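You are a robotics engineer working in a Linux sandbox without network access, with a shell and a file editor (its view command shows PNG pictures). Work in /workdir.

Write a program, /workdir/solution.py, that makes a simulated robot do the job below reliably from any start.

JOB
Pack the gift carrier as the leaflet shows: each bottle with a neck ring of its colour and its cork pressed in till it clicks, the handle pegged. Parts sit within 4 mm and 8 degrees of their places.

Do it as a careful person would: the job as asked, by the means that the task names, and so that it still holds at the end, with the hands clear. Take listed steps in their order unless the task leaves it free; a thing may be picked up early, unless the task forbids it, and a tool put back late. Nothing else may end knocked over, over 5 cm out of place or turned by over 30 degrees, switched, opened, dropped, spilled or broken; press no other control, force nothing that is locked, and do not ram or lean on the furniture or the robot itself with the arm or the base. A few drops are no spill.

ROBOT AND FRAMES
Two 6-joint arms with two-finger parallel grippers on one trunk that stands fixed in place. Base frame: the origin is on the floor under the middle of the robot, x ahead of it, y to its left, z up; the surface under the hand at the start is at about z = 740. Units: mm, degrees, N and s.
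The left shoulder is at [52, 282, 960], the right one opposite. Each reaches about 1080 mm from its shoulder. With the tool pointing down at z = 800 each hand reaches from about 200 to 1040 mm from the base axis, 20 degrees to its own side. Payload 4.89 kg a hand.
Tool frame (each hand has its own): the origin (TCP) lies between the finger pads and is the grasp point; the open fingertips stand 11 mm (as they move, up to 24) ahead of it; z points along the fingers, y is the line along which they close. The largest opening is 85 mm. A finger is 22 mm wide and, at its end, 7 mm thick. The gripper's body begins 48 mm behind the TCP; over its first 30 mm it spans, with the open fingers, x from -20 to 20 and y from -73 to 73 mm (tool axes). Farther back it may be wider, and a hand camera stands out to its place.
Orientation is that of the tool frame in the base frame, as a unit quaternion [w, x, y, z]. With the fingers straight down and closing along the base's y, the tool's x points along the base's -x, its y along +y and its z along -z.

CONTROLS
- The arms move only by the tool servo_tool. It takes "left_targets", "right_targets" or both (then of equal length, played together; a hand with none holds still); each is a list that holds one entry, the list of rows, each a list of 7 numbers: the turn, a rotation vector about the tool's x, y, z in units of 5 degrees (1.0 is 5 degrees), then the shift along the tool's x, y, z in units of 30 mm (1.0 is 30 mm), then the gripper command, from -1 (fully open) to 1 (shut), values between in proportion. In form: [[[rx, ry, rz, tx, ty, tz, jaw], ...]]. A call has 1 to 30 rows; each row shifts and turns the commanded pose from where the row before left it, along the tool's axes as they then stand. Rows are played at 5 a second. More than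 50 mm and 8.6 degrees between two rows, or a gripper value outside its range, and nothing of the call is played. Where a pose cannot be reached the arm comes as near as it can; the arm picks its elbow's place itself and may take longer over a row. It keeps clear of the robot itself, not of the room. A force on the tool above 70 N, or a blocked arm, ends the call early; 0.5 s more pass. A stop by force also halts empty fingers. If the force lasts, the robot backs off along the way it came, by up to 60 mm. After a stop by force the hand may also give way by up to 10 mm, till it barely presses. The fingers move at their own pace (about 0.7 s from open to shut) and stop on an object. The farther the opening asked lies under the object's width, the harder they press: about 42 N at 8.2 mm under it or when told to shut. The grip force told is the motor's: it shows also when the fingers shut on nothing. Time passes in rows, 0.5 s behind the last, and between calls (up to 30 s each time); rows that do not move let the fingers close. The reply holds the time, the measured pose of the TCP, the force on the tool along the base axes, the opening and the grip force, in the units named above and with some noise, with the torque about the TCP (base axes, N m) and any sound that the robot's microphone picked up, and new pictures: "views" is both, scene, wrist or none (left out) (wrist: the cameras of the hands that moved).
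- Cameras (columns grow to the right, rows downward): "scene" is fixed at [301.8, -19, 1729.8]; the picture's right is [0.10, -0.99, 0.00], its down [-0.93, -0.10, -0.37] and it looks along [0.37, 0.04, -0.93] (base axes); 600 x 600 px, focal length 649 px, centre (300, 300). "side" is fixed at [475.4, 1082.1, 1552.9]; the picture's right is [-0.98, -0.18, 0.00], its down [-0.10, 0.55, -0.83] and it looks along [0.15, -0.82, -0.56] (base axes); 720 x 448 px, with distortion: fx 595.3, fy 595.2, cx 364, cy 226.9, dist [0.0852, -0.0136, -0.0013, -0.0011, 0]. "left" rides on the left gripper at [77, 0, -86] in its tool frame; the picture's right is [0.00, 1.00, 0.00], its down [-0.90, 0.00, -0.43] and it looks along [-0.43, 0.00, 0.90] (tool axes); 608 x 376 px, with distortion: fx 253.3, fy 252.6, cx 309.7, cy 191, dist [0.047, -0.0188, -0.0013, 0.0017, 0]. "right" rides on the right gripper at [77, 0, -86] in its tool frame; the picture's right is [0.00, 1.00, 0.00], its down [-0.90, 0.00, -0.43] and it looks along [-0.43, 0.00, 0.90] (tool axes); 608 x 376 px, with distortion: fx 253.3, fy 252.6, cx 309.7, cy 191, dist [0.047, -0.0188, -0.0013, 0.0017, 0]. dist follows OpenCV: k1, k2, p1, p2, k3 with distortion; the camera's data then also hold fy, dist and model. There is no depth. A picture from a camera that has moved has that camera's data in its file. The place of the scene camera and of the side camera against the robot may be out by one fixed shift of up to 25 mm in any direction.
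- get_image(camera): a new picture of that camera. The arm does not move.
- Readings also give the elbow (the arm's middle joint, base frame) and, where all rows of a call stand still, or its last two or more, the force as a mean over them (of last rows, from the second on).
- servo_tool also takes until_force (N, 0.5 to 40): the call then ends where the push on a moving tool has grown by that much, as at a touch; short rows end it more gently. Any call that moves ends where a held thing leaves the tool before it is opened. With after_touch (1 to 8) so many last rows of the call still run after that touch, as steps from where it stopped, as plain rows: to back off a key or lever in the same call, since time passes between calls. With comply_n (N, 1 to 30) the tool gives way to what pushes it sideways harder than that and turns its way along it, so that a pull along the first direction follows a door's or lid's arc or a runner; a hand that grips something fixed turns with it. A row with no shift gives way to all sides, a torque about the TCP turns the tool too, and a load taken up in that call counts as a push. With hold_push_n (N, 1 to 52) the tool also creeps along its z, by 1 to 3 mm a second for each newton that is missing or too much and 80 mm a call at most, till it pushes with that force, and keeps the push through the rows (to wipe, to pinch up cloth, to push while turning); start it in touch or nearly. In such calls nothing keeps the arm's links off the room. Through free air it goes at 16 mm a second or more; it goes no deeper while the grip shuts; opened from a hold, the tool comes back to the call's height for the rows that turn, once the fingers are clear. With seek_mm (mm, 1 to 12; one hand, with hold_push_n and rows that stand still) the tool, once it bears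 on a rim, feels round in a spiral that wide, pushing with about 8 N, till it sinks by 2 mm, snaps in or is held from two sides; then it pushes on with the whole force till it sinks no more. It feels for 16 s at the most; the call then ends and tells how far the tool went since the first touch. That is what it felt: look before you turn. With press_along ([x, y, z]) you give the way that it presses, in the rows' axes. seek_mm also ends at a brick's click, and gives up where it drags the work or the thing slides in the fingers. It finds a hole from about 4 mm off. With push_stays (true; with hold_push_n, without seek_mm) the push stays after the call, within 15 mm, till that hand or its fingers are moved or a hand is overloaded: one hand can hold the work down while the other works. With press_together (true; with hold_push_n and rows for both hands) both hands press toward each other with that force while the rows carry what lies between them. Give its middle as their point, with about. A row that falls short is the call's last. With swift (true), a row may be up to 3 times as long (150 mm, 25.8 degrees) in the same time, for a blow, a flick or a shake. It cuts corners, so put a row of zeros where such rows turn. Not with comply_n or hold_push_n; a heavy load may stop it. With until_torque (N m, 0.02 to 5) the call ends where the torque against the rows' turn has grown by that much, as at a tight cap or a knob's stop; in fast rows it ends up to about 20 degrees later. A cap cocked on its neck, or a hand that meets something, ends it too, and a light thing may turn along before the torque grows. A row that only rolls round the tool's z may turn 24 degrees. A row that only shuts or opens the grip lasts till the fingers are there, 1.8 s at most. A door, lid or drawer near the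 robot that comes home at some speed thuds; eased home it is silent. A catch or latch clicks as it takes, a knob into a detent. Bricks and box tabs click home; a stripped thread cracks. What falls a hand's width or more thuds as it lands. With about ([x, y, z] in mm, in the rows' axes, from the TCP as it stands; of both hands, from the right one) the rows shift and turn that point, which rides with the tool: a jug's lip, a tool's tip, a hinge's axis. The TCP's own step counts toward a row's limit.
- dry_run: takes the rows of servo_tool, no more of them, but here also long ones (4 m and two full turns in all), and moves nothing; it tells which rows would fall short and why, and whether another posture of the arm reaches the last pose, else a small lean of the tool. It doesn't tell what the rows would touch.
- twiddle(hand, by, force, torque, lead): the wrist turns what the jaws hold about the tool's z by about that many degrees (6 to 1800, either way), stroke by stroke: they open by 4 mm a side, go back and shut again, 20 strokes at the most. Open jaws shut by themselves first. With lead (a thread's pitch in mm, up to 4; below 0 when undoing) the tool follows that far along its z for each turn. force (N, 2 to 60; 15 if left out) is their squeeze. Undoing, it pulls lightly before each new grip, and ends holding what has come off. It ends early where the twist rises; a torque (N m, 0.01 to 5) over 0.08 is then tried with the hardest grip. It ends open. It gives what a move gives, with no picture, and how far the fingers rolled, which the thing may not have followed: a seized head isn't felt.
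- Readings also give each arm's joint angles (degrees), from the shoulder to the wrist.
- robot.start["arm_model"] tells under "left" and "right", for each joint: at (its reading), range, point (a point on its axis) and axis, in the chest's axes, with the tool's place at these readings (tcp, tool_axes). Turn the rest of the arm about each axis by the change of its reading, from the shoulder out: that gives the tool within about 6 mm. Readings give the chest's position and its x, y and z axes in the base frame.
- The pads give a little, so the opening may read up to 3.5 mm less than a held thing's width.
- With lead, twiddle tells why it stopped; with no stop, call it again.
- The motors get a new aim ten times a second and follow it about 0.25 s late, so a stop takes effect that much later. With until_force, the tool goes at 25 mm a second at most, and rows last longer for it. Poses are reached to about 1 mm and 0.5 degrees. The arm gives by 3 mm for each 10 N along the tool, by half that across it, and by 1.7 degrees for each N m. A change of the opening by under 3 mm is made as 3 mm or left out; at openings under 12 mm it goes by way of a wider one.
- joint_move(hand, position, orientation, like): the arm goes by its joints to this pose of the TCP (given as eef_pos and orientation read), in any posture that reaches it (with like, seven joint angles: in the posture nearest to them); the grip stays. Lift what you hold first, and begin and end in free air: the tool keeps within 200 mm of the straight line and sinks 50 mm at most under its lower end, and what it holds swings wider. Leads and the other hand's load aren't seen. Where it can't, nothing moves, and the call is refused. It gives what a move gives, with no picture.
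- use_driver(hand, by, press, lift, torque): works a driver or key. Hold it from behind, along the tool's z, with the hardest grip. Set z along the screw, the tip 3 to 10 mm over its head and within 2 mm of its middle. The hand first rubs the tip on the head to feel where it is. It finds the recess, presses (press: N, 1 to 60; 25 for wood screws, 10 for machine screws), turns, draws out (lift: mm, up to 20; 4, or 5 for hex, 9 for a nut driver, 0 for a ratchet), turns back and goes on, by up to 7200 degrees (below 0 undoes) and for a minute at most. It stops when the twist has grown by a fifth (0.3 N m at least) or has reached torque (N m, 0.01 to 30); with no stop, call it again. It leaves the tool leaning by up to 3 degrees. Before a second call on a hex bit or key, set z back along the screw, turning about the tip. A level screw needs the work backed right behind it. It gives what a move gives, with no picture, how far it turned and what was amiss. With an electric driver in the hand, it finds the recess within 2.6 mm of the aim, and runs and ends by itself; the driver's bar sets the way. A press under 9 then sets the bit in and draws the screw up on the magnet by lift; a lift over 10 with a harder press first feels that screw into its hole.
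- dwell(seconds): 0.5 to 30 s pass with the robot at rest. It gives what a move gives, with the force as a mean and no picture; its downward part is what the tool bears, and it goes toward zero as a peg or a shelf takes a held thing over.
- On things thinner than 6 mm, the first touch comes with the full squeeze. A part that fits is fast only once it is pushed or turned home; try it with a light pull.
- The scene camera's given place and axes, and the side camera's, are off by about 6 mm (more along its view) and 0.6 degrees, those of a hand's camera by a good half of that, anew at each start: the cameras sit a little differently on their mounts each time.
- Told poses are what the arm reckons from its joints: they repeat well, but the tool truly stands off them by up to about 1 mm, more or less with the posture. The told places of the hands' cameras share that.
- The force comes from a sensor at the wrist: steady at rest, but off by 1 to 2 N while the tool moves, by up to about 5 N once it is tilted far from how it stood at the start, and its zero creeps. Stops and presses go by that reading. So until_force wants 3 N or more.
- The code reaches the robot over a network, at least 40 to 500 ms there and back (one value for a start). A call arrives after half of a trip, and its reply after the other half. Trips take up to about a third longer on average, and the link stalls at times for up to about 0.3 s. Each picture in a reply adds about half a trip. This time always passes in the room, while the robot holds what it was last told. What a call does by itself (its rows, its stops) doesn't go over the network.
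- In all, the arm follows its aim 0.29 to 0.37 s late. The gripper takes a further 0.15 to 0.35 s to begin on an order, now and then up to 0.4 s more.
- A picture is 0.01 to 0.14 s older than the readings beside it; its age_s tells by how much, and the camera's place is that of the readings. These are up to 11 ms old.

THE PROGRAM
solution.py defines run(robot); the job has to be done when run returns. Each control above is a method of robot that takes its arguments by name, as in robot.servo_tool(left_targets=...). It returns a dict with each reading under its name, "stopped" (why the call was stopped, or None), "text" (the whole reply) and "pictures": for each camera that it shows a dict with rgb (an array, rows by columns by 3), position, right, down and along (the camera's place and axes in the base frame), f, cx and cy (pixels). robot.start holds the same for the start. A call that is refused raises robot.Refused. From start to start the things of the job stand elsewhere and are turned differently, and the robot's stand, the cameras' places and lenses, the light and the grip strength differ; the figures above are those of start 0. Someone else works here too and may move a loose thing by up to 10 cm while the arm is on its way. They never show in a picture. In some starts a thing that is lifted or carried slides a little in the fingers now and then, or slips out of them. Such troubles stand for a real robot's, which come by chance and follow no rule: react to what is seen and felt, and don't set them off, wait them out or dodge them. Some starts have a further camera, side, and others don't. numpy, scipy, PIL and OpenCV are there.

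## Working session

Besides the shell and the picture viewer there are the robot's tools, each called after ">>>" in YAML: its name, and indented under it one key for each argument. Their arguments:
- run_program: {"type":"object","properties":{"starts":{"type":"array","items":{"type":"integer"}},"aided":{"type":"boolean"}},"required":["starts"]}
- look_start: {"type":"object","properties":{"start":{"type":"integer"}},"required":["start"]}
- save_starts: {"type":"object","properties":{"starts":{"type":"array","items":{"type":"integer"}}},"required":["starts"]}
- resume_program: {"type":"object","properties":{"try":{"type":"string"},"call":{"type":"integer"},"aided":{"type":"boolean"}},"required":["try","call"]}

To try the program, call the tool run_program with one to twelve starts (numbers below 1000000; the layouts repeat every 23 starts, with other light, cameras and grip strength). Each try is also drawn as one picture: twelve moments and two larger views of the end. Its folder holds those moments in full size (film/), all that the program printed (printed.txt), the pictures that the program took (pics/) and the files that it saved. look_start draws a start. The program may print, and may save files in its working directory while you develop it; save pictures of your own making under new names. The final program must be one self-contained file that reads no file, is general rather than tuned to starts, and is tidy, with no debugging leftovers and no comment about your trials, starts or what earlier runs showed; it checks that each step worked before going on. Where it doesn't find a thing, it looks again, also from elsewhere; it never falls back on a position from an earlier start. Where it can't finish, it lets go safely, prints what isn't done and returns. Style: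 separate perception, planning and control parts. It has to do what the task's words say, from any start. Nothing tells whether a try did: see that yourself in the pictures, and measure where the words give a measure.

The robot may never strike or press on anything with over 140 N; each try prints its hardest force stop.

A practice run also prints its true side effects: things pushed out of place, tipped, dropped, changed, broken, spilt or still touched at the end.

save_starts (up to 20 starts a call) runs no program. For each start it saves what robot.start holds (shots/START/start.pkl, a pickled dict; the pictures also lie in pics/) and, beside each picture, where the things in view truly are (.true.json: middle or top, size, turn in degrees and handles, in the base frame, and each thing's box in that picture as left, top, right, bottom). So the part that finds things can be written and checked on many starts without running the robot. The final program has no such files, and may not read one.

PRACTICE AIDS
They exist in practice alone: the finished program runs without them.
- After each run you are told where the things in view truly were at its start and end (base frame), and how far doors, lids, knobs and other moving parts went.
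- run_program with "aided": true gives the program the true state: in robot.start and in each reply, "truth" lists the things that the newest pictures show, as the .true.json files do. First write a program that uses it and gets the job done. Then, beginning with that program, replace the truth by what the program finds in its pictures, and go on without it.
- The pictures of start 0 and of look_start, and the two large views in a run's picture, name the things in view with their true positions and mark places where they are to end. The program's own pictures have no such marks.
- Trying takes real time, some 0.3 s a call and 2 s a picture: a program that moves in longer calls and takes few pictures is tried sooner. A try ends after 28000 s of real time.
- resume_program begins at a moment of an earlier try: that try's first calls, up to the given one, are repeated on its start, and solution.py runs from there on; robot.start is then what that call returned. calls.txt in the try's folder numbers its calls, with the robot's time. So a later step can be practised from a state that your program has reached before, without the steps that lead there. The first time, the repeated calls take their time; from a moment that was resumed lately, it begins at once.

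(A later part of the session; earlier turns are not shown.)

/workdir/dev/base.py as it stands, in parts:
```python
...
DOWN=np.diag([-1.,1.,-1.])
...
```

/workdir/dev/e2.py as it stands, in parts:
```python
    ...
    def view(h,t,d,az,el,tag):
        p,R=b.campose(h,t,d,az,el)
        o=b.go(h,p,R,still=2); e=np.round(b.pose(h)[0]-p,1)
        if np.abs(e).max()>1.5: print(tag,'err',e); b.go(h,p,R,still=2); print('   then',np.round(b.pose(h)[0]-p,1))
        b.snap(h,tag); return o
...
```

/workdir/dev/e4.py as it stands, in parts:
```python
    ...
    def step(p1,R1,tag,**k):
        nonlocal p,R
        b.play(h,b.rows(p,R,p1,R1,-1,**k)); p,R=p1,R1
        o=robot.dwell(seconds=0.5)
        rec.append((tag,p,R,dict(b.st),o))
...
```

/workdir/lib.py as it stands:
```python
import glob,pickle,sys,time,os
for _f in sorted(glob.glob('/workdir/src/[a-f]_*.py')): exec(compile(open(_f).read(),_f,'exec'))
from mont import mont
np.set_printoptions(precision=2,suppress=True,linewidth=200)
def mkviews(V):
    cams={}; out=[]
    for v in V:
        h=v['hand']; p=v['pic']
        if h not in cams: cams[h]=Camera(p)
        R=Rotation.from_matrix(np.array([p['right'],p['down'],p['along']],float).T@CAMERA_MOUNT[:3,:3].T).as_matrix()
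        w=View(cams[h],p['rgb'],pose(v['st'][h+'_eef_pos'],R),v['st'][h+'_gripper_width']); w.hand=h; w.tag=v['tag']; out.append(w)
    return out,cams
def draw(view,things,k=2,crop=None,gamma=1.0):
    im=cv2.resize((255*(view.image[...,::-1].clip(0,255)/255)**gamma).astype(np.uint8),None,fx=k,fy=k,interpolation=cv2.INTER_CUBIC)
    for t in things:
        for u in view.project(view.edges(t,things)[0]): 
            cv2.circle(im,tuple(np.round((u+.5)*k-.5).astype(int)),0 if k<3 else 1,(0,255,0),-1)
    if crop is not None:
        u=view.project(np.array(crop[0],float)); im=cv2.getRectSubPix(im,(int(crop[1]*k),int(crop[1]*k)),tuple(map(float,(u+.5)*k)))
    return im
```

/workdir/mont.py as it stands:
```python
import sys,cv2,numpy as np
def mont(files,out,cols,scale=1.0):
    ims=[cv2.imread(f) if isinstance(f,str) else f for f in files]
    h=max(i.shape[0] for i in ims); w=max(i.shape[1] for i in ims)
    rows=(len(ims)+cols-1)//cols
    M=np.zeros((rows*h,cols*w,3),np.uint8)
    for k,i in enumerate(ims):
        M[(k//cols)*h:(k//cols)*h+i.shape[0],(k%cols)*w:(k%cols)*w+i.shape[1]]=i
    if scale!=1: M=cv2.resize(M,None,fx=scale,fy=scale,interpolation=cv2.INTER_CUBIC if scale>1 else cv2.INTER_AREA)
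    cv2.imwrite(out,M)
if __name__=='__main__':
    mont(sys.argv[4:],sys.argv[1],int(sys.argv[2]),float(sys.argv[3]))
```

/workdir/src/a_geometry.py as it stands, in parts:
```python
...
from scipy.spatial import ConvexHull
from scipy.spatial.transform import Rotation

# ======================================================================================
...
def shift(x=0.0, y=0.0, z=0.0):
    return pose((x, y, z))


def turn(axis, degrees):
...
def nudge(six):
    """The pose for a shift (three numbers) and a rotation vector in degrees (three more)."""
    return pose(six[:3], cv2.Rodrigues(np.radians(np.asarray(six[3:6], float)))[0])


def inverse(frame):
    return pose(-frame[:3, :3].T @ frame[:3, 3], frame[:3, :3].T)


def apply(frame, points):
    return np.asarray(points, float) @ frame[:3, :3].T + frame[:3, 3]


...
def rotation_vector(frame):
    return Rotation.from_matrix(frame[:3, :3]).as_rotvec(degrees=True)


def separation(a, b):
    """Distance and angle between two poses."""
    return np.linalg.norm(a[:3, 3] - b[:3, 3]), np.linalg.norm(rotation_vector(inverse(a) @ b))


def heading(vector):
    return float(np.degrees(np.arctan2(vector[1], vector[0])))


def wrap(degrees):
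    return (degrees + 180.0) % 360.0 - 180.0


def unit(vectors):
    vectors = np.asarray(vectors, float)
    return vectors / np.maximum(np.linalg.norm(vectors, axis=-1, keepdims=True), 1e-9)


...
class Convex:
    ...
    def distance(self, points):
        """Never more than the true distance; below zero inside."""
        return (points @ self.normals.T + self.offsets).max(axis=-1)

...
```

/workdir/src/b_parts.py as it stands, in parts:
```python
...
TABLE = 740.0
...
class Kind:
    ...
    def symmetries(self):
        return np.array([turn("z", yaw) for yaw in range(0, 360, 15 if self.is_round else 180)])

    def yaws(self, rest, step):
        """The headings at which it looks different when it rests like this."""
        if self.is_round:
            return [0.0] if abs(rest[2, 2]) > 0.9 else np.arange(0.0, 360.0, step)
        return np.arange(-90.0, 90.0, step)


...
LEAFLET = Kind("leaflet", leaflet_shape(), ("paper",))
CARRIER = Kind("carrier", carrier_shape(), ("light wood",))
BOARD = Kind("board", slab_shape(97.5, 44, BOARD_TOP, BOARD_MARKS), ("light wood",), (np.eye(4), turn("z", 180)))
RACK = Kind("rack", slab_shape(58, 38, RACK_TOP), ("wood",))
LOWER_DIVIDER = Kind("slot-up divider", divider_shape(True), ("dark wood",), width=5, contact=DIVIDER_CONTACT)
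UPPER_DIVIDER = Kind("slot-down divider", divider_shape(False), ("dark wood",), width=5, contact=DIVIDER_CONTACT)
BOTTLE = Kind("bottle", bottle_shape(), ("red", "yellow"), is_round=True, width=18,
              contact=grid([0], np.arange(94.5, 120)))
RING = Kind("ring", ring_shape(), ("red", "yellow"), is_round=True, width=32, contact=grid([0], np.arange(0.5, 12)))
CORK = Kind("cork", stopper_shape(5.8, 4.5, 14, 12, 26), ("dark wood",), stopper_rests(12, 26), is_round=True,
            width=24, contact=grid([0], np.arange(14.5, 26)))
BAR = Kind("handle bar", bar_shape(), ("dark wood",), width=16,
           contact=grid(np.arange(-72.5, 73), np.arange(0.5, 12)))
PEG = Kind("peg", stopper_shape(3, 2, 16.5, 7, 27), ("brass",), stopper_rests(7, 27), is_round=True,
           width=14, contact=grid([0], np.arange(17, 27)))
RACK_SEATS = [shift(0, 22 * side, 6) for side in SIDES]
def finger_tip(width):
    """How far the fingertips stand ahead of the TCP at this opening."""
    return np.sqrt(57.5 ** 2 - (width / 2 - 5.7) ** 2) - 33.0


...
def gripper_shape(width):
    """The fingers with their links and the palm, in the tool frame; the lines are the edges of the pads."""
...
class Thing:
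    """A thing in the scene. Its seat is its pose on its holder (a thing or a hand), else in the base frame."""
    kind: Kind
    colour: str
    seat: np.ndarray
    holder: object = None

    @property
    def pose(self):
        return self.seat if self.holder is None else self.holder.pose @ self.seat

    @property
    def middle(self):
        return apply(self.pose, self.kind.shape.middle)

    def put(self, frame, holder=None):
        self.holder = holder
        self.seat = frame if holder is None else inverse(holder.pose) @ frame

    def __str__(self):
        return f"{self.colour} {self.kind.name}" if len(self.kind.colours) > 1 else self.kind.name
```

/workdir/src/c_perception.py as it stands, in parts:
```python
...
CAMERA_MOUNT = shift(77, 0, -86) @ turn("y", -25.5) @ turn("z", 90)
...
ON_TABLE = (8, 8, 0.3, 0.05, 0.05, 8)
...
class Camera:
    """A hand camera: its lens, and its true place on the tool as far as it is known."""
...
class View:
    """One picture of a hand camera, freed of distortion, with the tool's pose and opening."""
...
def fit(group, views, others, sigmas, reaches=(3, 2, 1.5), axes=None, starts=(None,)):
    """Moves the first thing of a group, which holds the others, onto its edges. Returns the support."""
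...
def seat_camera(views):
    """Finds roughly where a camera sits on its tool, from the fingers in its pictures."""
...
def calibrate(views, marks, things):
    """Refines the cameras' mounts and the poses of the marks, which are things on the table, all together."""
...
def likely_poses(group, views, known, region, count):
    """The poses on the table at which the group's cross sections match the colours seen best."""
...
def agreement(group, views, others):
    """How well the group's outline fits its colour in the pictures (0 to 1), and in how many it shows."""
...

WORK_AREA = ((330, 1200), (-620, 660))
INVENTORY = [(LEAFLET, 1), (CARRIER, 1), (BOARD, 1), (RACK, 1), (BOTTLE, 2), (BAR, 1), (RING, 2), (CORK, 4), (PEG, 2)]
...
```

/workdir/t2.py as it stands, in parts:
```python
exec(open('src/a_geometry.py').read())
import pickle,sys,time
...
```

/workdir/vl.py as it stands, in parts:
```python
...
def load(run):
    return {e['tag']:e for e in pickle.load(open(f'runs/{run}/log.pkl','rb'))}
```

```bash
cd /workdir && cat > src/d_planning.py <<'E'


# ======================================================================================
# Planning
# ======================================================================================

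MARGINS = (1.0, 2.5, 5.0, 10.0, 16.0)
CROWDING = (np.inf, 1.0, 0.4, 0.15)
STEEPEST_TILT = 61.0
APPROACH_GAP, RELEASE_GAP = 16.0, 9.0
LOOK_HEIGHT = 55.0
CEILING = 1130.0


class Arm:
    """What one arm can reach with its elbow up, and where its wrist and forearm then are."""
    UPPER, FORE, SIDEWAYS, WRIST, TOOL = 425.0, 392.0, 134.0, 100.0, 242.0

    def __init__(self, side):
        self.side = side
        self.shoulder = np.array([60.0, 420.0 * side, 960.0])
        self.parking = shift(440, 540 * side, 1090) @ DOWN

    def solve(self, tools):
        """For tool poses: how far the arm is from its limits, the last joint's angle, and points along the links."""
        fingers = tools[..., :3, 2]
        flange = tools[..., :3, 3] - self.TOOL * fingers
        away = flange - self.shoulder
        span = np.maximum(np.hypot(away[..., 0], away[..., 1]), self.SIDEWAYS + 1)
        bearing = np.arctan2(away[..., 1], away[..., 0]) + self.side * np.arcsin(self.SIDEWAYS / span)
        ahead = np.stack([np.cos(bearing), np.sin(bearing), np.zeros_like(bearing)], axis=-1)
        across = np.cross(UP, ahead)
        link = unit(np.cross(fingers, across))
        inner = flange - self.WRIST * link
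        wrist = inner + self.side * self.SIDEWAYS * across
        length = np.linalg.norm(wrist - self.shoulder, axis=-1)
        spin = np.degrees(np.arctan2((link * tools[..., :3, 1]).sum(-1), -(link * tools[..., :3, 0]).sum(-1)))
        slack = np.min([self.UPPER + self.FORE - length, length - 220, 3 * (172 - np.abs(spin))], axis=0)
        along = np.minimum((self.UPPER ** 2 - self.FORE ** 2 + length ** 2) / (2 * length), self.UPPER)[..., None]
        outward = unit(wrist - self.shoulder)
        elbow = self.shoulder + along * outward + np.sqrt(self.UPPER ** 2 - along ** 2) * np.cross(outward, across)
        links = [flange, inner, (inner + wrist) / 2] + [wrist + share * (elbow - wrist) for share in (0, 0.2, 0.4, 0.6)]
        return slack, -spin, np.stack(links, axis=-2)


ARMS = {"left": Arm(1), "right": Arm(-1)}


def surface_points(bodies, spacing):
    """Points all over the bodies' surfaces, their corners among them."""
    clouds = []
    for body in bodies:
        low, high = body.corners.min(axis=0), body.corners.max(axis=0)
        axes = [np.linspace(a, b, int((b - a) / spacing) + 2) for a, b in zip(low, high)]
        points = np.stack(np.meshgrid(*axes), axis=-1).reshape(-1, 3)
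        depth = body.distance(points)
        clouds += [body.corners, points[(depth < 0.01) & (depth > -0.7 * spacing)]]
    return np.vstack(clouds).astype(np.float32)


@lru_cache(maxsize=None)
def hand_points(*widths):
    """Points over the whole hand, in the tool frame, at each of these openings."""
    clouds = [surface_points(HAND_FITTINGS, 11.0)]
    for width in widths:
        bodies = gripper_shape(width).bodies
        clouds += [surface_points(bodies[:2], 4.0), surface_points(bodies[2:], 7.5)]
    return np.vstack(clouds)


class Terrain:
    """Height maps of the table with its things, each grown by one of the margins.

    What stands clear of such a map can go straight up from there, or come straight down to there.
    """
    ORIGIN, SIZE = np.array([100.0, -850.0]), np.array([1300, 1700])

    def __init__(self, things):
        self.maps = [np.full(self.SIZE, TABLE + min(margin, 1.2 if margin < MARGINS[-1] else margin), np.float32)
                     for margin in MARGINS]
        for thing in things:
            for body in thing.kind.shape.solids:
                self.add(body, thing.pose)
        coarse = cv2.dilate(self.maps[0], np.ones((5, 5)))[2::5, 2::5]
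        self.for_links = np.max([cv2.dilate(coarse, cv2.getStructuringElement(cv2.MORPH_ELLIPSE, (size, size))) + drop
                                 for size, drop in ((29, 25), (23, 52), (15, 68))], axis=0)

    def add(self, body, frame):
        normals = body.normals @ frame[:3, :3].T
        corners = apply(frame, body.corners)
        slopes = np.where(np.abs(normals[:, 2]) < 1e-4, -1e-4, normals[:, 2])
        for heights, margin in zip(self.maps, MARGINS):
            low = np.clip(corners[:, :2].min(axis=0) - margin - self.ORIGIN, 0, self.SIZE).astype(int)
            high = np.clip(corners[:, :2].max(axis=0) + margin + 2 - self.ORIGIN, 0, self.SIZE).astype(int)
            spots = np.stack(np.mgrid[low[0]:high[0], low[1]:high[1]], axis=-1) + self.ORIGIN
            levels = (margin - body.offsets + normals @ frame[:3, 3] - spots @ normals[:, :2].T) / slopes
            top = np.minimum(levels[..., slopes > 0].min(axis=-1), corners[:, 2].max() + margin)
            patch = heights[low[0]:high[0], low[1]:high[1]]
            np.maximum(patch, np.where(top >= levels[..., slopes < 0].max(axis=-1), top, 0), out=patch)

    def cells(self, points, size=1):
        rows, columns = (((points[..., axis] - self.ORIGIN[axis] + 0.5) / size).astype(np.int32)
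                         .clip(0, self.SIZE[axis] // size - 1) for axis in (0, 1))
        return rows * (self.SIZE[1] // size) + columns

    def depths(self, frames, points, levels):
        """For each of these margins and each frame: how deep each of the points, which ride with it, lies."""
        frames = frames.astype(np.float32)
        placed = points @ frames[..., :3, :3].swapaxes(-1, -2) + frames[..., None, :3, 3]
        cells = self.cells(placed)
        return [self.maps[level].take(cells) - placed[..., 2] for level in levels]

    def crowding(self, frames, points):
        """A cost for each frame that grows as its points come near things; infinite where they touch."""
        counts = [(depth > 0).sum(axis=-1) for depth in self.depths(frames, points, range(len(CROWDING)))]
        cost = sum(weight * np.minimum(np.sqrt(count), 8) / 4 for weight, count in zip(CROWDING[1:], counts[1:]))
        return np.where(counts[0] > 0, np.inf, cost)

    def rise(self, frames, points):
        """How far each frame has to go up till its points are well clear of everything."""
        return self.depths(frames, points, [-1])[0].max(axis=-1).clip(0)

    def slack(self, arm, tools):
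        """The arm's room to its limits at these poses; below zero also where a link would touch something."""
        slack, _, links = arm.solve(tools)
        clear = (links[..., 2] > self.for_links.take(self.cells(links, 5))).all(axis=-1)
        apart = np.linalg.norm((links - arm.parking[:3, 3] * (1, -1, 1))[..., :2], axis=-1).min(axis=-1) > 230
        return np.where(clear & apart, slack, -1.0)


def raised(frames, heights):
    frames = np.array(frames)
    frames[..., 2, 3] += heights
    return frames


# ---- Grips, and the legs on which a thing goes from place to place ----

@lru_cache(maxsize=None)
def grips(kind):
    """The tool poses, in the thing's frame, that hold it well, as (cost, pose), the cheapest first."""
    low, high = kind.contact.min(axis=0), kind.contact.max(axis=0)
    middle, size = (low + high) / 2, high - low
    xs = middle[0] + (np.arange(-7.5, 7.6, 2.5) if kind.is_round else np.linspace(-1, 1, 35) * (size[0] / 2 + 1))
    zs = np.arange(max(low[1] - 5, high[1] - 19), high[1] + 1, 1.5 if size[1] < 15 else 3.0)
    wanted = min(size[1] + 1, 17) if kind.is_round else 22
    steepest = 150 if len(kind.rests) > 1 else 60
    found = []
    for tilt, x, z in itertools.product(range(-steepest, steepest + 1, 10), xs, zs):
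        if abs(tilt) > 90:
            z = 2 * middle[1] - z
        tips = shift(x, 0, z) @ turn("y", tilt) @ DOWN
        on_pad = apply(inverse(tips), np.insert(kind.contact, 1, 0, axis=1))[:, ::2]
        held = on_pad[(np.abs(on_pad[:, 0]) < PAD_HALF_WIDTH - (2.5 if kind.is_round else 0)) & (on_pad[:, 1] < -0.5)]
        hold = 4 * np.linalg.norm(held - held.mean(axis=0), axis=1).mean() / wanted if len(held) > 3 else 0.0
        if hold > 0.62 and tips_clear(kind, tips):
            off_middle = abs(held[:, 0].mean()) / 6 if kind.is_round else abs(x) / 150
            found.append((3 * max(0.0, 1 - hold) + off_middle + 1.5 * np.sin(np.radians(tilt)) ** 2,
                          tips @ shift(z=-finger_tip(kind.width))))
    return sorted(found, key=lambda grip: grip[0])


def tips_clear(kind, tips):
    """Whether fingertips at this pose on a bottle's neck stay off its shoulder."""
    return kind is not BOTTLE or tips[2, 3] - PAD_HALF_WIDTH * abs(tips[2, 0]) > 96


class Station:
    """A place at which a thing is taken or left, with the tool poses that can do that there.

    way holds the thing's poses on its last stretch, the place itself last; it comes straight down to the first.
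    """

    def __init__(self, kind, way, terrain, gap, cost=0.0, holder=None):
        self.kind, self.way, self.terrain, self.gap = kind, np.array(way), terrain, gap
        self.cost, self.holder, self.known = cost, holder, {}
        self.headroom = max(LOOK_HEIGHT, float(terrain.rise(self.way[0], thing_points(kind))))

    @property
    def pose(self):
        return self.way[-1]

    def stances(self, grip):
        """For each hand that can use this grip here: (cost, the grip as turned on the thing, rise), the best first."""
        key = grip.tobytes()
        if key not in self.known:
            self.known[key] = self.rate(self.kind.symmetries() @ grip)
        return self.known[key]

    def rate(self, choices):
        tools = self.pose @ choices
        choices = choices[(-tools[:, 2, 2] > np.cos(np.radians(STEEPEST_TILT))) & (np.abs(tools[:, 2, 1]) < 0.2)]
        if not len(choices):
            return {}
        tools = self.way[:, None] @ choices
        ends = np.concatenate([tools, raised(tools[:1], self.headroom)])
        slacks = {name: self.terrain.slack(arm, ends).min(axis=0) for name, arm in ARMS.items()}
        near = np.max(list(slacks.values()), axis=0) > 6
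        if not near.any():
            return {}
        choices, tools, width = choices[near], tools[:, near], self.kind.width
        costs = self.terrain.crowding(tools[-1], hand_points(width, width + self.gap))
        costs += self.terrain.crowding(tools[:-1], hand_points(width)).max(axis=0, initial=0)
        costs += 1.5 * (1 - tools[-1, :, 2, 2] ** 2) - 0.5 * tools[-1, :, 2, 0]
        rises = np.maximum(self.terrain.rise(tools[0], hand_points(width, width + self.gap)), self.headroom)
        rated = {}
        for name, arm in ARMS.items():
            slack = np.minimum(slacks[name][near], self.terrain.slack(arm, raised(tools[0], rises)))
            totals = np.where(slack > 6, costs + 0.5 + 3 * (1 - np.clip(slack / 50, 0, 1)) ** 2, np.inf)
            order = [i for i in np.argsort(totals) if totals[i] < np.inf]
            if order:
                rated[name] = [(totals[i], choices[i], rises[i]) for i in order]
        return rated


@lru_cache(maxsize=None)
def thing_points(kind):
    return surface_points(kind.shape.solids, 6.0)


@dataclass
class Leg:
    """One hand carries the thing with one grip, given as it is turned on the thing at either end."""
    cost: float
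    hand: str
    start: Station
    end: Station
    take: np.ndarray
    leave: np.ndarray
    lift: float


def best_leg(start, end, limit=np.inf):
    best = None
    for grip_cost, grip in grips(start.kind):
        if grip_cost >= limit:
            break
        takes = start.stances(grip)
        for hand, leaves in (end.stances(grip) if takes else {}).items():
            if hand in takes:
                (take_cost, take, lift), (leave_cost, leave, _) = takes[hand][0], leaves[0]
                if grip_cost + take_cost + leave_cost < limit:
                    limit = grip_cost + take_cost + leave_cost
                    best = Leg(limit, hand, start, end, take, leave, lift)
    return best


def plan_legs(start, goals, stops):
    """The cheapest chain of legs from the start to one of the goals, by way of the stops if need be."""
    best, limit = None, np.inf
    chains = {start: (0.0, [])}
    for _ in range(3):
        for (station, (cost, legs)), goal in itertools.product(chains.items(), goals):
            leg = best_leg(station, goal, limit - cost - goal.cost)
            if leg:
                best, limit = legs + [leg], cost + leg.cost + goal.cost
        longer = {}
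        for station, (cost, legs) in chains.items():
            for stop in stops() if limit > cost + REGRIP_COST + 2 else ():
                leg = best_leg(station, stop, min(limit, longer.get(stop, (np.inf,))[0]) - cost - stop.cost - 2)
                if leg:
                    longer[stop] = (cost + leg.cost + stop.cost, legs + [leg])
        chains = longer
    return best


REGRIP_COST = 5.0


def stopping_places(thing, scene, terrain):
    """Free places at which the thing can be set down to take it anew, with another grip or the other hand."""
    kind, stations = thing.kind, []
    for board in scene.of(BOARD) if kind in (CORK, PEG) else ():
        for x, y in CORK_HOLES if kind is CORK else PEG_HOLES:
            seat = board.pose @ shift(x, y, BOARD_TOP - kind.contact[0, 1] + 0.5)
            if terrain.depths(seat, thing_points(kind), [0])[0].max() < 20:
                stations.append(Station(kind, [seat], terrain, RELEASE_GAP, REGRIP_COST, board))
    if kind in (LOWER_DIVIDER, UPPER_DIVIDER):
        return stations
    room = ndimage.distance_transform_edt(terrain.maps[0][::10, ::10] < TABLE + 3) * 10
    spots = np.stack(np.indices(room.shape), axis=-1) * 10.0 + terrain.ORIGIN
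    spots = np.stack(np.indices(room.shape), axis=-1) * 10.0 + terrain.ORIGIN
    farthest = np.max([np.linalg.norm(spots - arm.shoulder[:2], axis=-1) for arm in ARMS.values()], axis=0)
    merit = np.minimum(room - kind.shape.radius, 90) - 0.6 * np.abs(farthest - 680)
    merit[(room < kind.shape.radius * (0.4 if kind is BOTTLE else 1) + 22) | (spots[..., 0] < 440)] = -np.inf
    for _ in range(3):
        spot = spots[np.unravel_index(np.argmax(merit), merit.shape)]
        if merit.max() > -np.inf:
            for rest in kind.rests[:2]:
                unsteady = 3.0 if rest is kind.rests[0] and kind in (CORK, PEG) else 0.0
                stations += [Station(kind, [shift(*spot, TABLE) @ turn("z", yaw) @ rest], terrain, RELEASE_GAP,
                                     REGRIP_COST + unsteady) for yaw in kind.yaws(rest, 60)]
        merit[np.linalg.norm(spots - spot, axis=-1) < 110] = -np.inf
    return stations


# ---- Routes through free air ----

def stretch(arm, a, b):
    """Closely spaced poses from a to b; the tool turns about the vertical the way that its last joint allows."""
    swing = wrap(heading(b[:3, 1]) - heading(a[:3, 1]))
    spins = arm.solve(np.array([a, b]))[1]
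    bearings = [heading(frame[:3, 3] - arm.shoulder) for frame in (a, b)]
    swing += 360 * np.round((spins[1] - spins[0] + bearings[1] - bearings[0] - swing) / 360)
    rest = rotation_vector(inverse(a) @ turn("z", -swing) @ b)
    count = int(max(np.linalg.norm(b[:3, 3] - a[:3, 3]) / 8, abs(swing) / 3, np.linalg.norm(rest) / 2)) + 2
    shares = np.linspace(0, 1, count)[:, None]
    frames = np.tile(np.eye(4), (count, 1, 1))
    frames[:, :3, 3] = a[:3, 3] + shares * (b[:3, 3] - a[:3, 3])
    frames[:, :3, :3] = (Rotation.from_rotvec(shares * swing * UP, degrees=True).as_matrix() @ a[:3, :3]
                         @ Rotation.from_rotvec(shares * rest, degrees=True).as_matrix())
    return frames


def plan_route(arm, start, end, points, terrain):
    """Poses that lead up from the start, over everything, and down to the end; None if there is no such way."""
    lows = [raised(frame, terrain.rise(frame, points) + 0.1) for frame in (start, end)]
    direct = stretch(arm, *lows)
    ways = [[raised(frame, max(0.0, level - frame[2, 3])) for frame in lows] for level in np.arange(780, CEILING, 20)]
    chance = np.random.default_rng(0)
    for _ in range(400):
        via = direct[int(chance.uniform(0.1, 0.9) * len(direct))].copy()
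        via[:3, 3] += chance.uniform(0, 0.3) * (arm.shoulder - via[:3, 3]) + chance.uniform(-80, 80, 3)
        via[2, 3] = chance.uniform(min(frame[2, 3] for frame in lows), CEILING)
        first, last = (raised(frame, max(0.0, chance.uniform(-100, 150))) for frame in lows)
        ways.append([first, via, last])
    for way in ways:
        high = np.concatenate([stretch(arm, a, b) for a, b in zip(way[:-1], way[1:])])
        route = np.concatenate([stretch(arm, start, way[0]), high, stretch(arm, way[-1], end)])
        least = min(4.0, *arm.solve(np.array([start, end]))[0])
        if (terrain.slack(arm, high).min() >= least and np.abs(np.diff(arm.solve(route)[1])).max() < 40
                and terrain.rise(high, points).max() <= 0):
            return route
    return None


# ---- What the leaflet shows ----

BOTTLE_CELLS = {"red": [(-CELL, CELL), (CELL, -CELL)], "yellow": [(CELL, CELL), (-CELL, -CELL)]}
RING_SEAT, CORK_SEAT = shift(z=89.5), shift(z=106)
BAR_SEAT = shift(z=152.6)
PEG_SEATS = [shift(66 * side, 0, -4.5) for side in SIDES]


def ways_in(kind, seat):
    """The last stretches on which a thing can reach its seat, as lists of its poses."""
    if kind is LOWER_DIVIDER:
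        return [[seat @ shift(z=48) @ turn("z", side * angle) for angle in (24, 12, 0)] + [seat] for side in SIDES]
    if kind is BAR:
        return [[seat @ shift(side * distance) for distance in (152, 100, 50, 20, 0)] for side in SIDES]
    return [[seat]]
E
python3 - <<'E'
import os; os.chdir('/workdir')
import sys; sys.path.insert(0,'.')
from lib import *
V=pickle.load(open('runs/008_start5/views.pkl','rb')); vs,c=mkviews(V)
for v,r in zip(vs,V):
    s,spin,l=ARMS['right'].solve(v.tool); q=r['st']['right_joint angles']
    print(s,817-np.sqrt(425**2+392**2+2*425*392*np.cos(np.radians(q[3]))),spin,q[6],l[3]+(l[4]-l[3])/.2,r['st']['right_elbow'])
for k in (LOWER_DIVIDER,BOTTLE,RING,CORK,BAR,PEG):
    t=time.time(); g=grips(k); print(k.name,len(g),time.time()-t,g[0][0],g[0][1][:3,3],len(thing_points(k)))
print(len(hand_points(24,40)))
E
```

```text
166.09187770233234 165.9292786271168 -2.1884881240321166 2.2 [ 356.93 -408.92 1263.86] [357.2, -401.8, 1264.0]
286.2513488839087 286.3487661459684 -2.335884668114172 2.4 [ 321.99 -408.24 1294.43] [322.0, -401.1, 1294.1]
217.50000385302553 217.60704727321627 52.288642187018525 -52.3 [ 334.71 -434.79 1283.95] [335.0, -428.0, 1284.1]
188.35755496572858 188.50188775622917 -56.44257668113008 56.5 [ 350.52 -381.24 1267.77] [349.1, -374.2, 1267.9]
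290.2902899977909 307.19409443872564 31.454204383897675 -31.4 [ 319.82 -443.32 1295.52] [319.9, -436.1, 1296.1]
264.94835832258116 265.03132309514 -36.15365414458378 36.2 [ 336.42 -370.85 1279.07] [334.9, -363.9, 1279.1]
slot-up divider 2927 0.172806978225708 0.0 [ 0.    0.   56.41] 420
bottle 185 0.022121191024780273 0.0 [  0.     0.   124.91] 532
ring 462 0.03704547882080078 0.0 [ 0.    0.   19.07] 256
cork 1028 0.0863187313079834 0.0 [ 0.    0.   33.65] 158
handle bar 4743 0.346660852432251 0.0 [ 0.    0.   19.95] 432
peg 933 0.07308340072631836 0.0 [ 0.    0.   36.49] 108
3258
```

```bash
cd /workdir && python3 - <<'E'
p='src/b_parts.py'; s=open(p).read()
s=s.replace('''    """A thing in the scene. Its seat is its pose on its holder (a thing or a hand), else in the base frame."""
    kind: Kind
    colour: str
    seat: np.ndarray
    holder: object = None

''','''    """A thing in the scene. Its seat is its pose on its holder (a thing or a hand), else in the base frame."""
    kind: Kind
    colour: str
    seat: np.ndarray = None
    holder: object = None

    @property
    def is_found(self):
        return self.seat is not None and (not isinstance(self.holder, Thing) or self.holder.is_found)

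''')
open(p,'w').write(s)
p='src/c_perception.py'; s=open(p).read()
s=s[:s.index("WORK_AREA =")]+'''# ---- The scene ----

WORK_AREA = ((330, 1200), (-620, 660))
INVENTORY = [(LEAFLET, 1), (CARRIER, 1), (BOARD, 1), (RACK, 1), (BOTTLE, 2), (BAR, 1), (RING, 2), (CORK, 4), (PEG, 2)]
LEAST_AGREEMENT = 0.42


class Scene:
    """All the things of the job, and the means to find them and to keep their poses true."""

    def __init__(self):
        self.inventory = [Thing(kind, colour) for kind, count in INVENTORY for colour in kind.colours
                          for _ in range(count)]
        self.carrier, self.rack = self.of(CARRIER)[0], self.of(RACK)[0]
        self.inventory += [Thing(kind, "dark wood", seat, self.rack)
                           for kind, seat in zip((LOWER_DIVIDER, UPPER_DIVIDER), RACK_SEATS)]

    @property
    def things(self):
        return [thing for thing in self.inventory if thing.is_found]

    @property
    def missing(self):
        return [thing for thing in self.inventory if thing.seat is None]

    def of(self, kind):
        return [thing for thing in self.inventory if thing.kind is kind]

    def without(self, *left_out):
        return [thing for thing in self.things if thing not in left_out]

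    def group(self, thing):
        """The thing with the dividers that stand in it."""
        return [thing] + [other for other in self.inventory if other.holder is thing is self.rack]

    def search(self, views, wanted=None):
        """Looks in the views for the things that are missing, the large ones first."""
        for _, alike in itertools.groupby(wanted or self.missing, lambda thing: (thing.kind, thing.colour)):
            alike = list(alike)
            for frame in self.candidates(self.group(alike[0]), views, len(alike) + 1):
                if alike:
                    alike[0].put(frame)
                    match, seen = agreement(self.group(alike[0]), views, self.things)
                    if match > LEAST_AGREEMENT and seen > 0.7:
                        alike.pop(0)
                    else:
                        alike[0].seat = None

    def candidates(self, group, views, count):
        """Fitted poses on the table for the group's first thing, the most convincing first."""
        thing, known, found = group[0], self.things, []
        for rest in thing.kind.rests:
            thing.put(rest)
            for frame in likely_poses(group, views, known, WORK_AREA, count):
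                thing.put(frame)
                edges = fit(group, views, known, ON_TABLE, (5, 3, 2, 1.5))
                found.append((agreement(group, views, known)[0] + 0.6 * edges, thing.pose))
        thing.seat = None
        return [frame for _, frame in sorted(found, key=lambda entry: -entry[0])]

    def first_survey(self, views):
        """Calibrates the cameras on the fingers, the carrier and the board, and finds everything else."""
        for camera in dict.fromkeys(view.camera for view in views):
            seat_camera([view for view in views if view.camera is camera][:2])
        self.search(views, self.missing[:3])
        marks = [thing for thing in self.things if thing.kind is not LEAFLET]
        for _ in range(2):
            calibrate(views, marks, self.things)
        self.search(views)

    def tell_dividers_apart(self, views):
        """Decides which of the dividers in the rack has its slot upward. Returns how clear the case is."""
        dividers, merits = self.group(self.rack)[1:], []
        for seats in (RACK_SEATS, RACK_SEATS[::-1]):
            for divider, seat in zip(dividers, seats):
                divider.seat = seat
            edges = sum(fit([divider], views, self.things, (1.5, 1.5, 0.3, 1, 1, 1)) for divider in dividers)
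            merits.append((edges, [divider.seat for divider in dividers]))
        for divider, seat in zip(dividers, max(merits, key=lambda merit: merit[0])[1]):
            divider.seat = seat
        return abs(merits[0][0] - merits[1][0])
'''
open(p,'w').write(s)
p='src/d_planning.py'; s=open(p).read()
s=s.replace("""        self.maps = [np.full(self.SIZE, TABLE + min(margin, 1.2 if margin < MARGINS[-1] else margin), np.float32)
                     for margin in MARGINS]
""","""        self.maps = [np.full(self.SIZE, TABLE + (1.2 if margin < MARGINS[-1] else TRAVEL_HEIGHT), np.float32)
                     for margin in MARGINS]
""").replace("LOOK_HEIGHT = 55.0\n","LOOK_HEIGHT, TRAVEL_HEIGHT = 40.0, 130.0\n")
s=s.replace("""    spots = np.stack(np.indices(room.shape), axis=-1) * 10.0 + terrain.ORIGIN
    spots =""","    spots =")
s=s.replace('''    """Poses that lead up from the start, over everything, and down to the end; None if there is no such way."""''','''    """Stretches that lead up from the start, over everything, and down to the end; None if there is no such way."""''')
s=s.replace("""        high = np.concatenate([stretch(arm, a, b) for a, b in zip(way[:-1], way[1:])])
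        route = np.concatenate([stretch(arm, start, way[0]), high, stretch(arm, way[-1], end)])
        least = min(4.0, *arm.solve(np.array([start, end]))[0])
        if (terrain.slack(arm, high).min() >= least and np.abs(np.diff(arm.solve(route)[1])).max() < 40
""","""        route = [stretch(arm, a, b) for a, b in zip([start] + way, way + [end])]
        high = np.concatenate(route[1:-1])
        least = min(4.0, *arm.solve(np.array([start, end]))[0])
        if (terrain.slack(arm, high).min() >= least and np.abs(np.diff(arm.solve(high)[1])).max() < 40
""")
s=s.replace("for board in scene.of(BOARD) if kind in (CORK, PEG) else ():","for board in [other for other in scene.things if other.kind is BOARD and kind in (CORK, PEG)]:")
open(p,'w').write(s)
p='src/a_geometry.py'; s=open(p).read()
s=s.replace("import Rotation\n","import Rotation, Slerp\n")
open(p,'w').write(s)
E
cat > src/e_control.py <<'E'


# ======================================================================================
# Control
# ======================================================================================

FULL_OPENING = 85.0


class Setback(Exception):
    """A step did not go as planned; the job goes on from what is known now."""


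class Hand:
    """One arm with its gripper and camera. The servo's rows are steps, so the commanded pose is kept here."""

    def __init__(self, robot, name):
        self.robot, self.name, self.arm, self.camera = robot, name, ARMS[name], None
        self.read(robot.start)
        self.aim, self.opening = self.pose, min(self.width, FULL_OPENING)

    def read(self, reply):
        w, x, y, z = reply[f"{self.name}_orientation"]
        rotation = Rotation.from_quat([x, y, z, w])
        self.picture = (reply.get("pictures") or {}).get(self.name)
        if self.picture:
            axes = np.array([self.picture[axis] for axis in ("right", "down", "along")], float).T
            rotation = Rotation.from_matrix(axes @ CAMERA_MOUNT[:3, :3].T)
        self.pose = pose(reply[f"{self.name}_eef_pos"], rotation.as_matrix())
        self.width = reply[f"{self.name}_gripper_width"]
        self.force = np.array(reply.get(f"{self.name}_mean force", reply[f"{self.name}_ft_force"]), float)
        self.stopped, self.text = reply["stopped"], reply["text"]

    def play(self, frames, views="none", **options):
        """Sends the hand through these poses, a row for each. Returns whether something stopped it."""
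        for first in range(0, len(frames), 30):
            rows = []
            for frame in frames[first:first + 30]:
                step, self.aim = inverse(self.aim) @ frame, frame
                rows.append([*(rotation_vector(step) / 5).tolist(), *(step[:3, 3] / 30).tolist(),
                             float(1 - 2 * self.opening / FULL_OPENING)])
            self.read(self.robot.servo_tool(**{f"{self.name}_targets": [rows]}, views=views, **options))
            distance, angle = separation(self.aim, self.pose)
            if self.stopped or "hold_push_n" in options or distance > 4 or angle > 2:
                self.aim = self.pose
            if self.stopped:
                return True
        return False

    def follow(self, frames, step, eased=False, **options):
        """Moves along these poses by rows of at most this length."""
        frames = np.array([self.aim, *frames])
        turns = Rotation.from_matrix(frames[:, :3, :3])
        gaps = np.maximum(np.linalg.norm(np.diff(frames[:, :3, 3], axis=0), axis=1) / step,
                          np.degrees((turns[:-1].inv() * turns[1:]).magnitude()) / min(step, 7.5))
        marks = np.concatenate([[0], np.cumsum(gaps + 1e-6)])
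        shares = np.linspace(0, 1, int(marks[-1] * (1.6 if eased else 1)) + 2)[1:]
        samples = marks[-1] * ((1 - np.cos(np.pi * shares)) / 2 if eased else shares)
        positions = np.stack([np.interp(samples, marks, frames[:, axis, 3]) for axis in range(3)], axis=1)
        return self.play([pose(*both) for both in zip(positions, Slerp(marks, turns)(samples).as_matrix())], **options)

    def settle(self):
        """In free air, takes the difference between commanded and reached pose beyond the servo's play as drift."""
        offset = self.pose[:3, 3] - self.aim[:3, 3]
        twist = Rotation.from_matrix(self.pose[:3, :3] @ self.aim[:3, :3].T).as_rotvec(degrees=True)
        drift = nudge(np.concatenate([offset - offset.clip(-0.5, 0.5), twist - twist.clip(-0.25, 0.25)]))
        self.aim = pose(self.aim[:3, 3] + drift[:3, 3], drift[:3, :3] @ self.aim[:3, :3])

    def fly(self, frames, step=45.0):
        """A move through free air."""
        if self.follow(frames, step, eased=True):
            raise Setback(f"the {self.name} hand was stopped on its way: {self.stopped}")
        self.settle()

    def feel(self, frame, force=4.0, step=4.0):
        """Moves straight to the pose unless it touches something first. Returns whether it did."""
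        return self.follow([frame], step, until_force=force)

    def set_opening(self, width, rows=1):
        self.opening = float(np.clip(width, 0, FULL_OPENING))
        self.play([self.aim] * rows)

    def look(self):
        self.play([self.aim], views="wrist")
        self.camera = self.camera or Camera(self.picture)
        return View(self.camera, self.picture["rgb"], self.pose, self.width)
E
cat > dev/survey.py <<'E'

import pickle
SURVEY = [(480, 380, 15), (720, 400, 20), (850, 270, 0), (780, 230, -80), (780, 70, -15), (620, 60, 70), (520, 70, -10)]
def run(robot):
    out=[]
    hands={n:Hand(robot,n) for n in ARMS}
    pickle.dump(robot.start.get('truth'),open('truth.pkl','wb'))
    for h in hands.values(): h.fly([raised(h.aim,max(0,1060-h.aim[2,3])),h.arm.parking])
    for h in hands.values():
        for x,y,yaw in SURVEY:
            h.fly(stretch(h.arm,h.aim,shift(x,y*h.arm.side,1040)@turn('z',yaw*h.arm.side)@DOWN)); h.look()
            out.append(dict(tag='survey',hand=h.name,pic=h.picture,st={h.name+'_eef_pos':h.pose[:3,3],h.name+'_gripper_width':h.width}))
        h.fly(stretch(h.arm,h.aim,h.arm.parking))
    pickle.dump(out,open('views.pkl','wb'))
E
cat src/[a-e]_*.py dev/survey.py > solution.py; python3 -c "import solution"
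```

```text
(no output)
```

>>> run_program:
  starts: [1,13,14,15,17,18,19,20]
  aided: true

```text
start 1: the program ran to its end; ended at 78 s after 32 calls; force stops 0; side effects: none; picture: runs/009_start1/film.png
truly, at the start (base frame, mm): 
truly, at the end (base frame, mm):

start 13: the program ran to its end; ended at 81 s after 32 calls; force stops 0; side effects: none; picture: runs/009_start13/film.png
truly, at the start (base frame, mm): 
truly, at the end (base frame, mm):

start 14: the program ran to its end; ended at 83 s after 32 calls; force stops 0; side effects: none; picture: runs/009_start14/film.png
truly, at the start (base frame, mm): 
truly, at the end (base frame, mm):

start 15: the program ran to its end; ended at 78 s after 32 calls; force stops 0; side effects: none; picture: runs/009_start15/film.png
truly, at the start (base frame, mm): 
truly, at the end (base frame, mm):

start 17: the program ran to its end; ended at 74 s after 32 calls; force stops 0; side effects: none; picture: runs/009_start17/film.png
truly, at the start (base frame, mm): 
truly, at the end (base frame, mm):

start 18: the program ran to its end; ended at 85 s after 32 calls; force stops 0; side effects: none; picture: runs/009_start18/film.png
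truly, at the start (base frame, mm): 
truly, at the end (base frame, mm):

start 19: the program ran to its end; ended at 77 s after 32 calls; force stops 0; side effects: none; picture: runs/009_start19/film.png
truly, at the start (base frame, mm): 
truly, at the end (base frame, mm):

start 20: the program ran to its end; ended at 82 s after 32 calls; force stops 0; side effects: none; picture: runs/009_start20/film.png
truly, at the start (base frame, mm): 
truly, at the end (base frame, mm):
```

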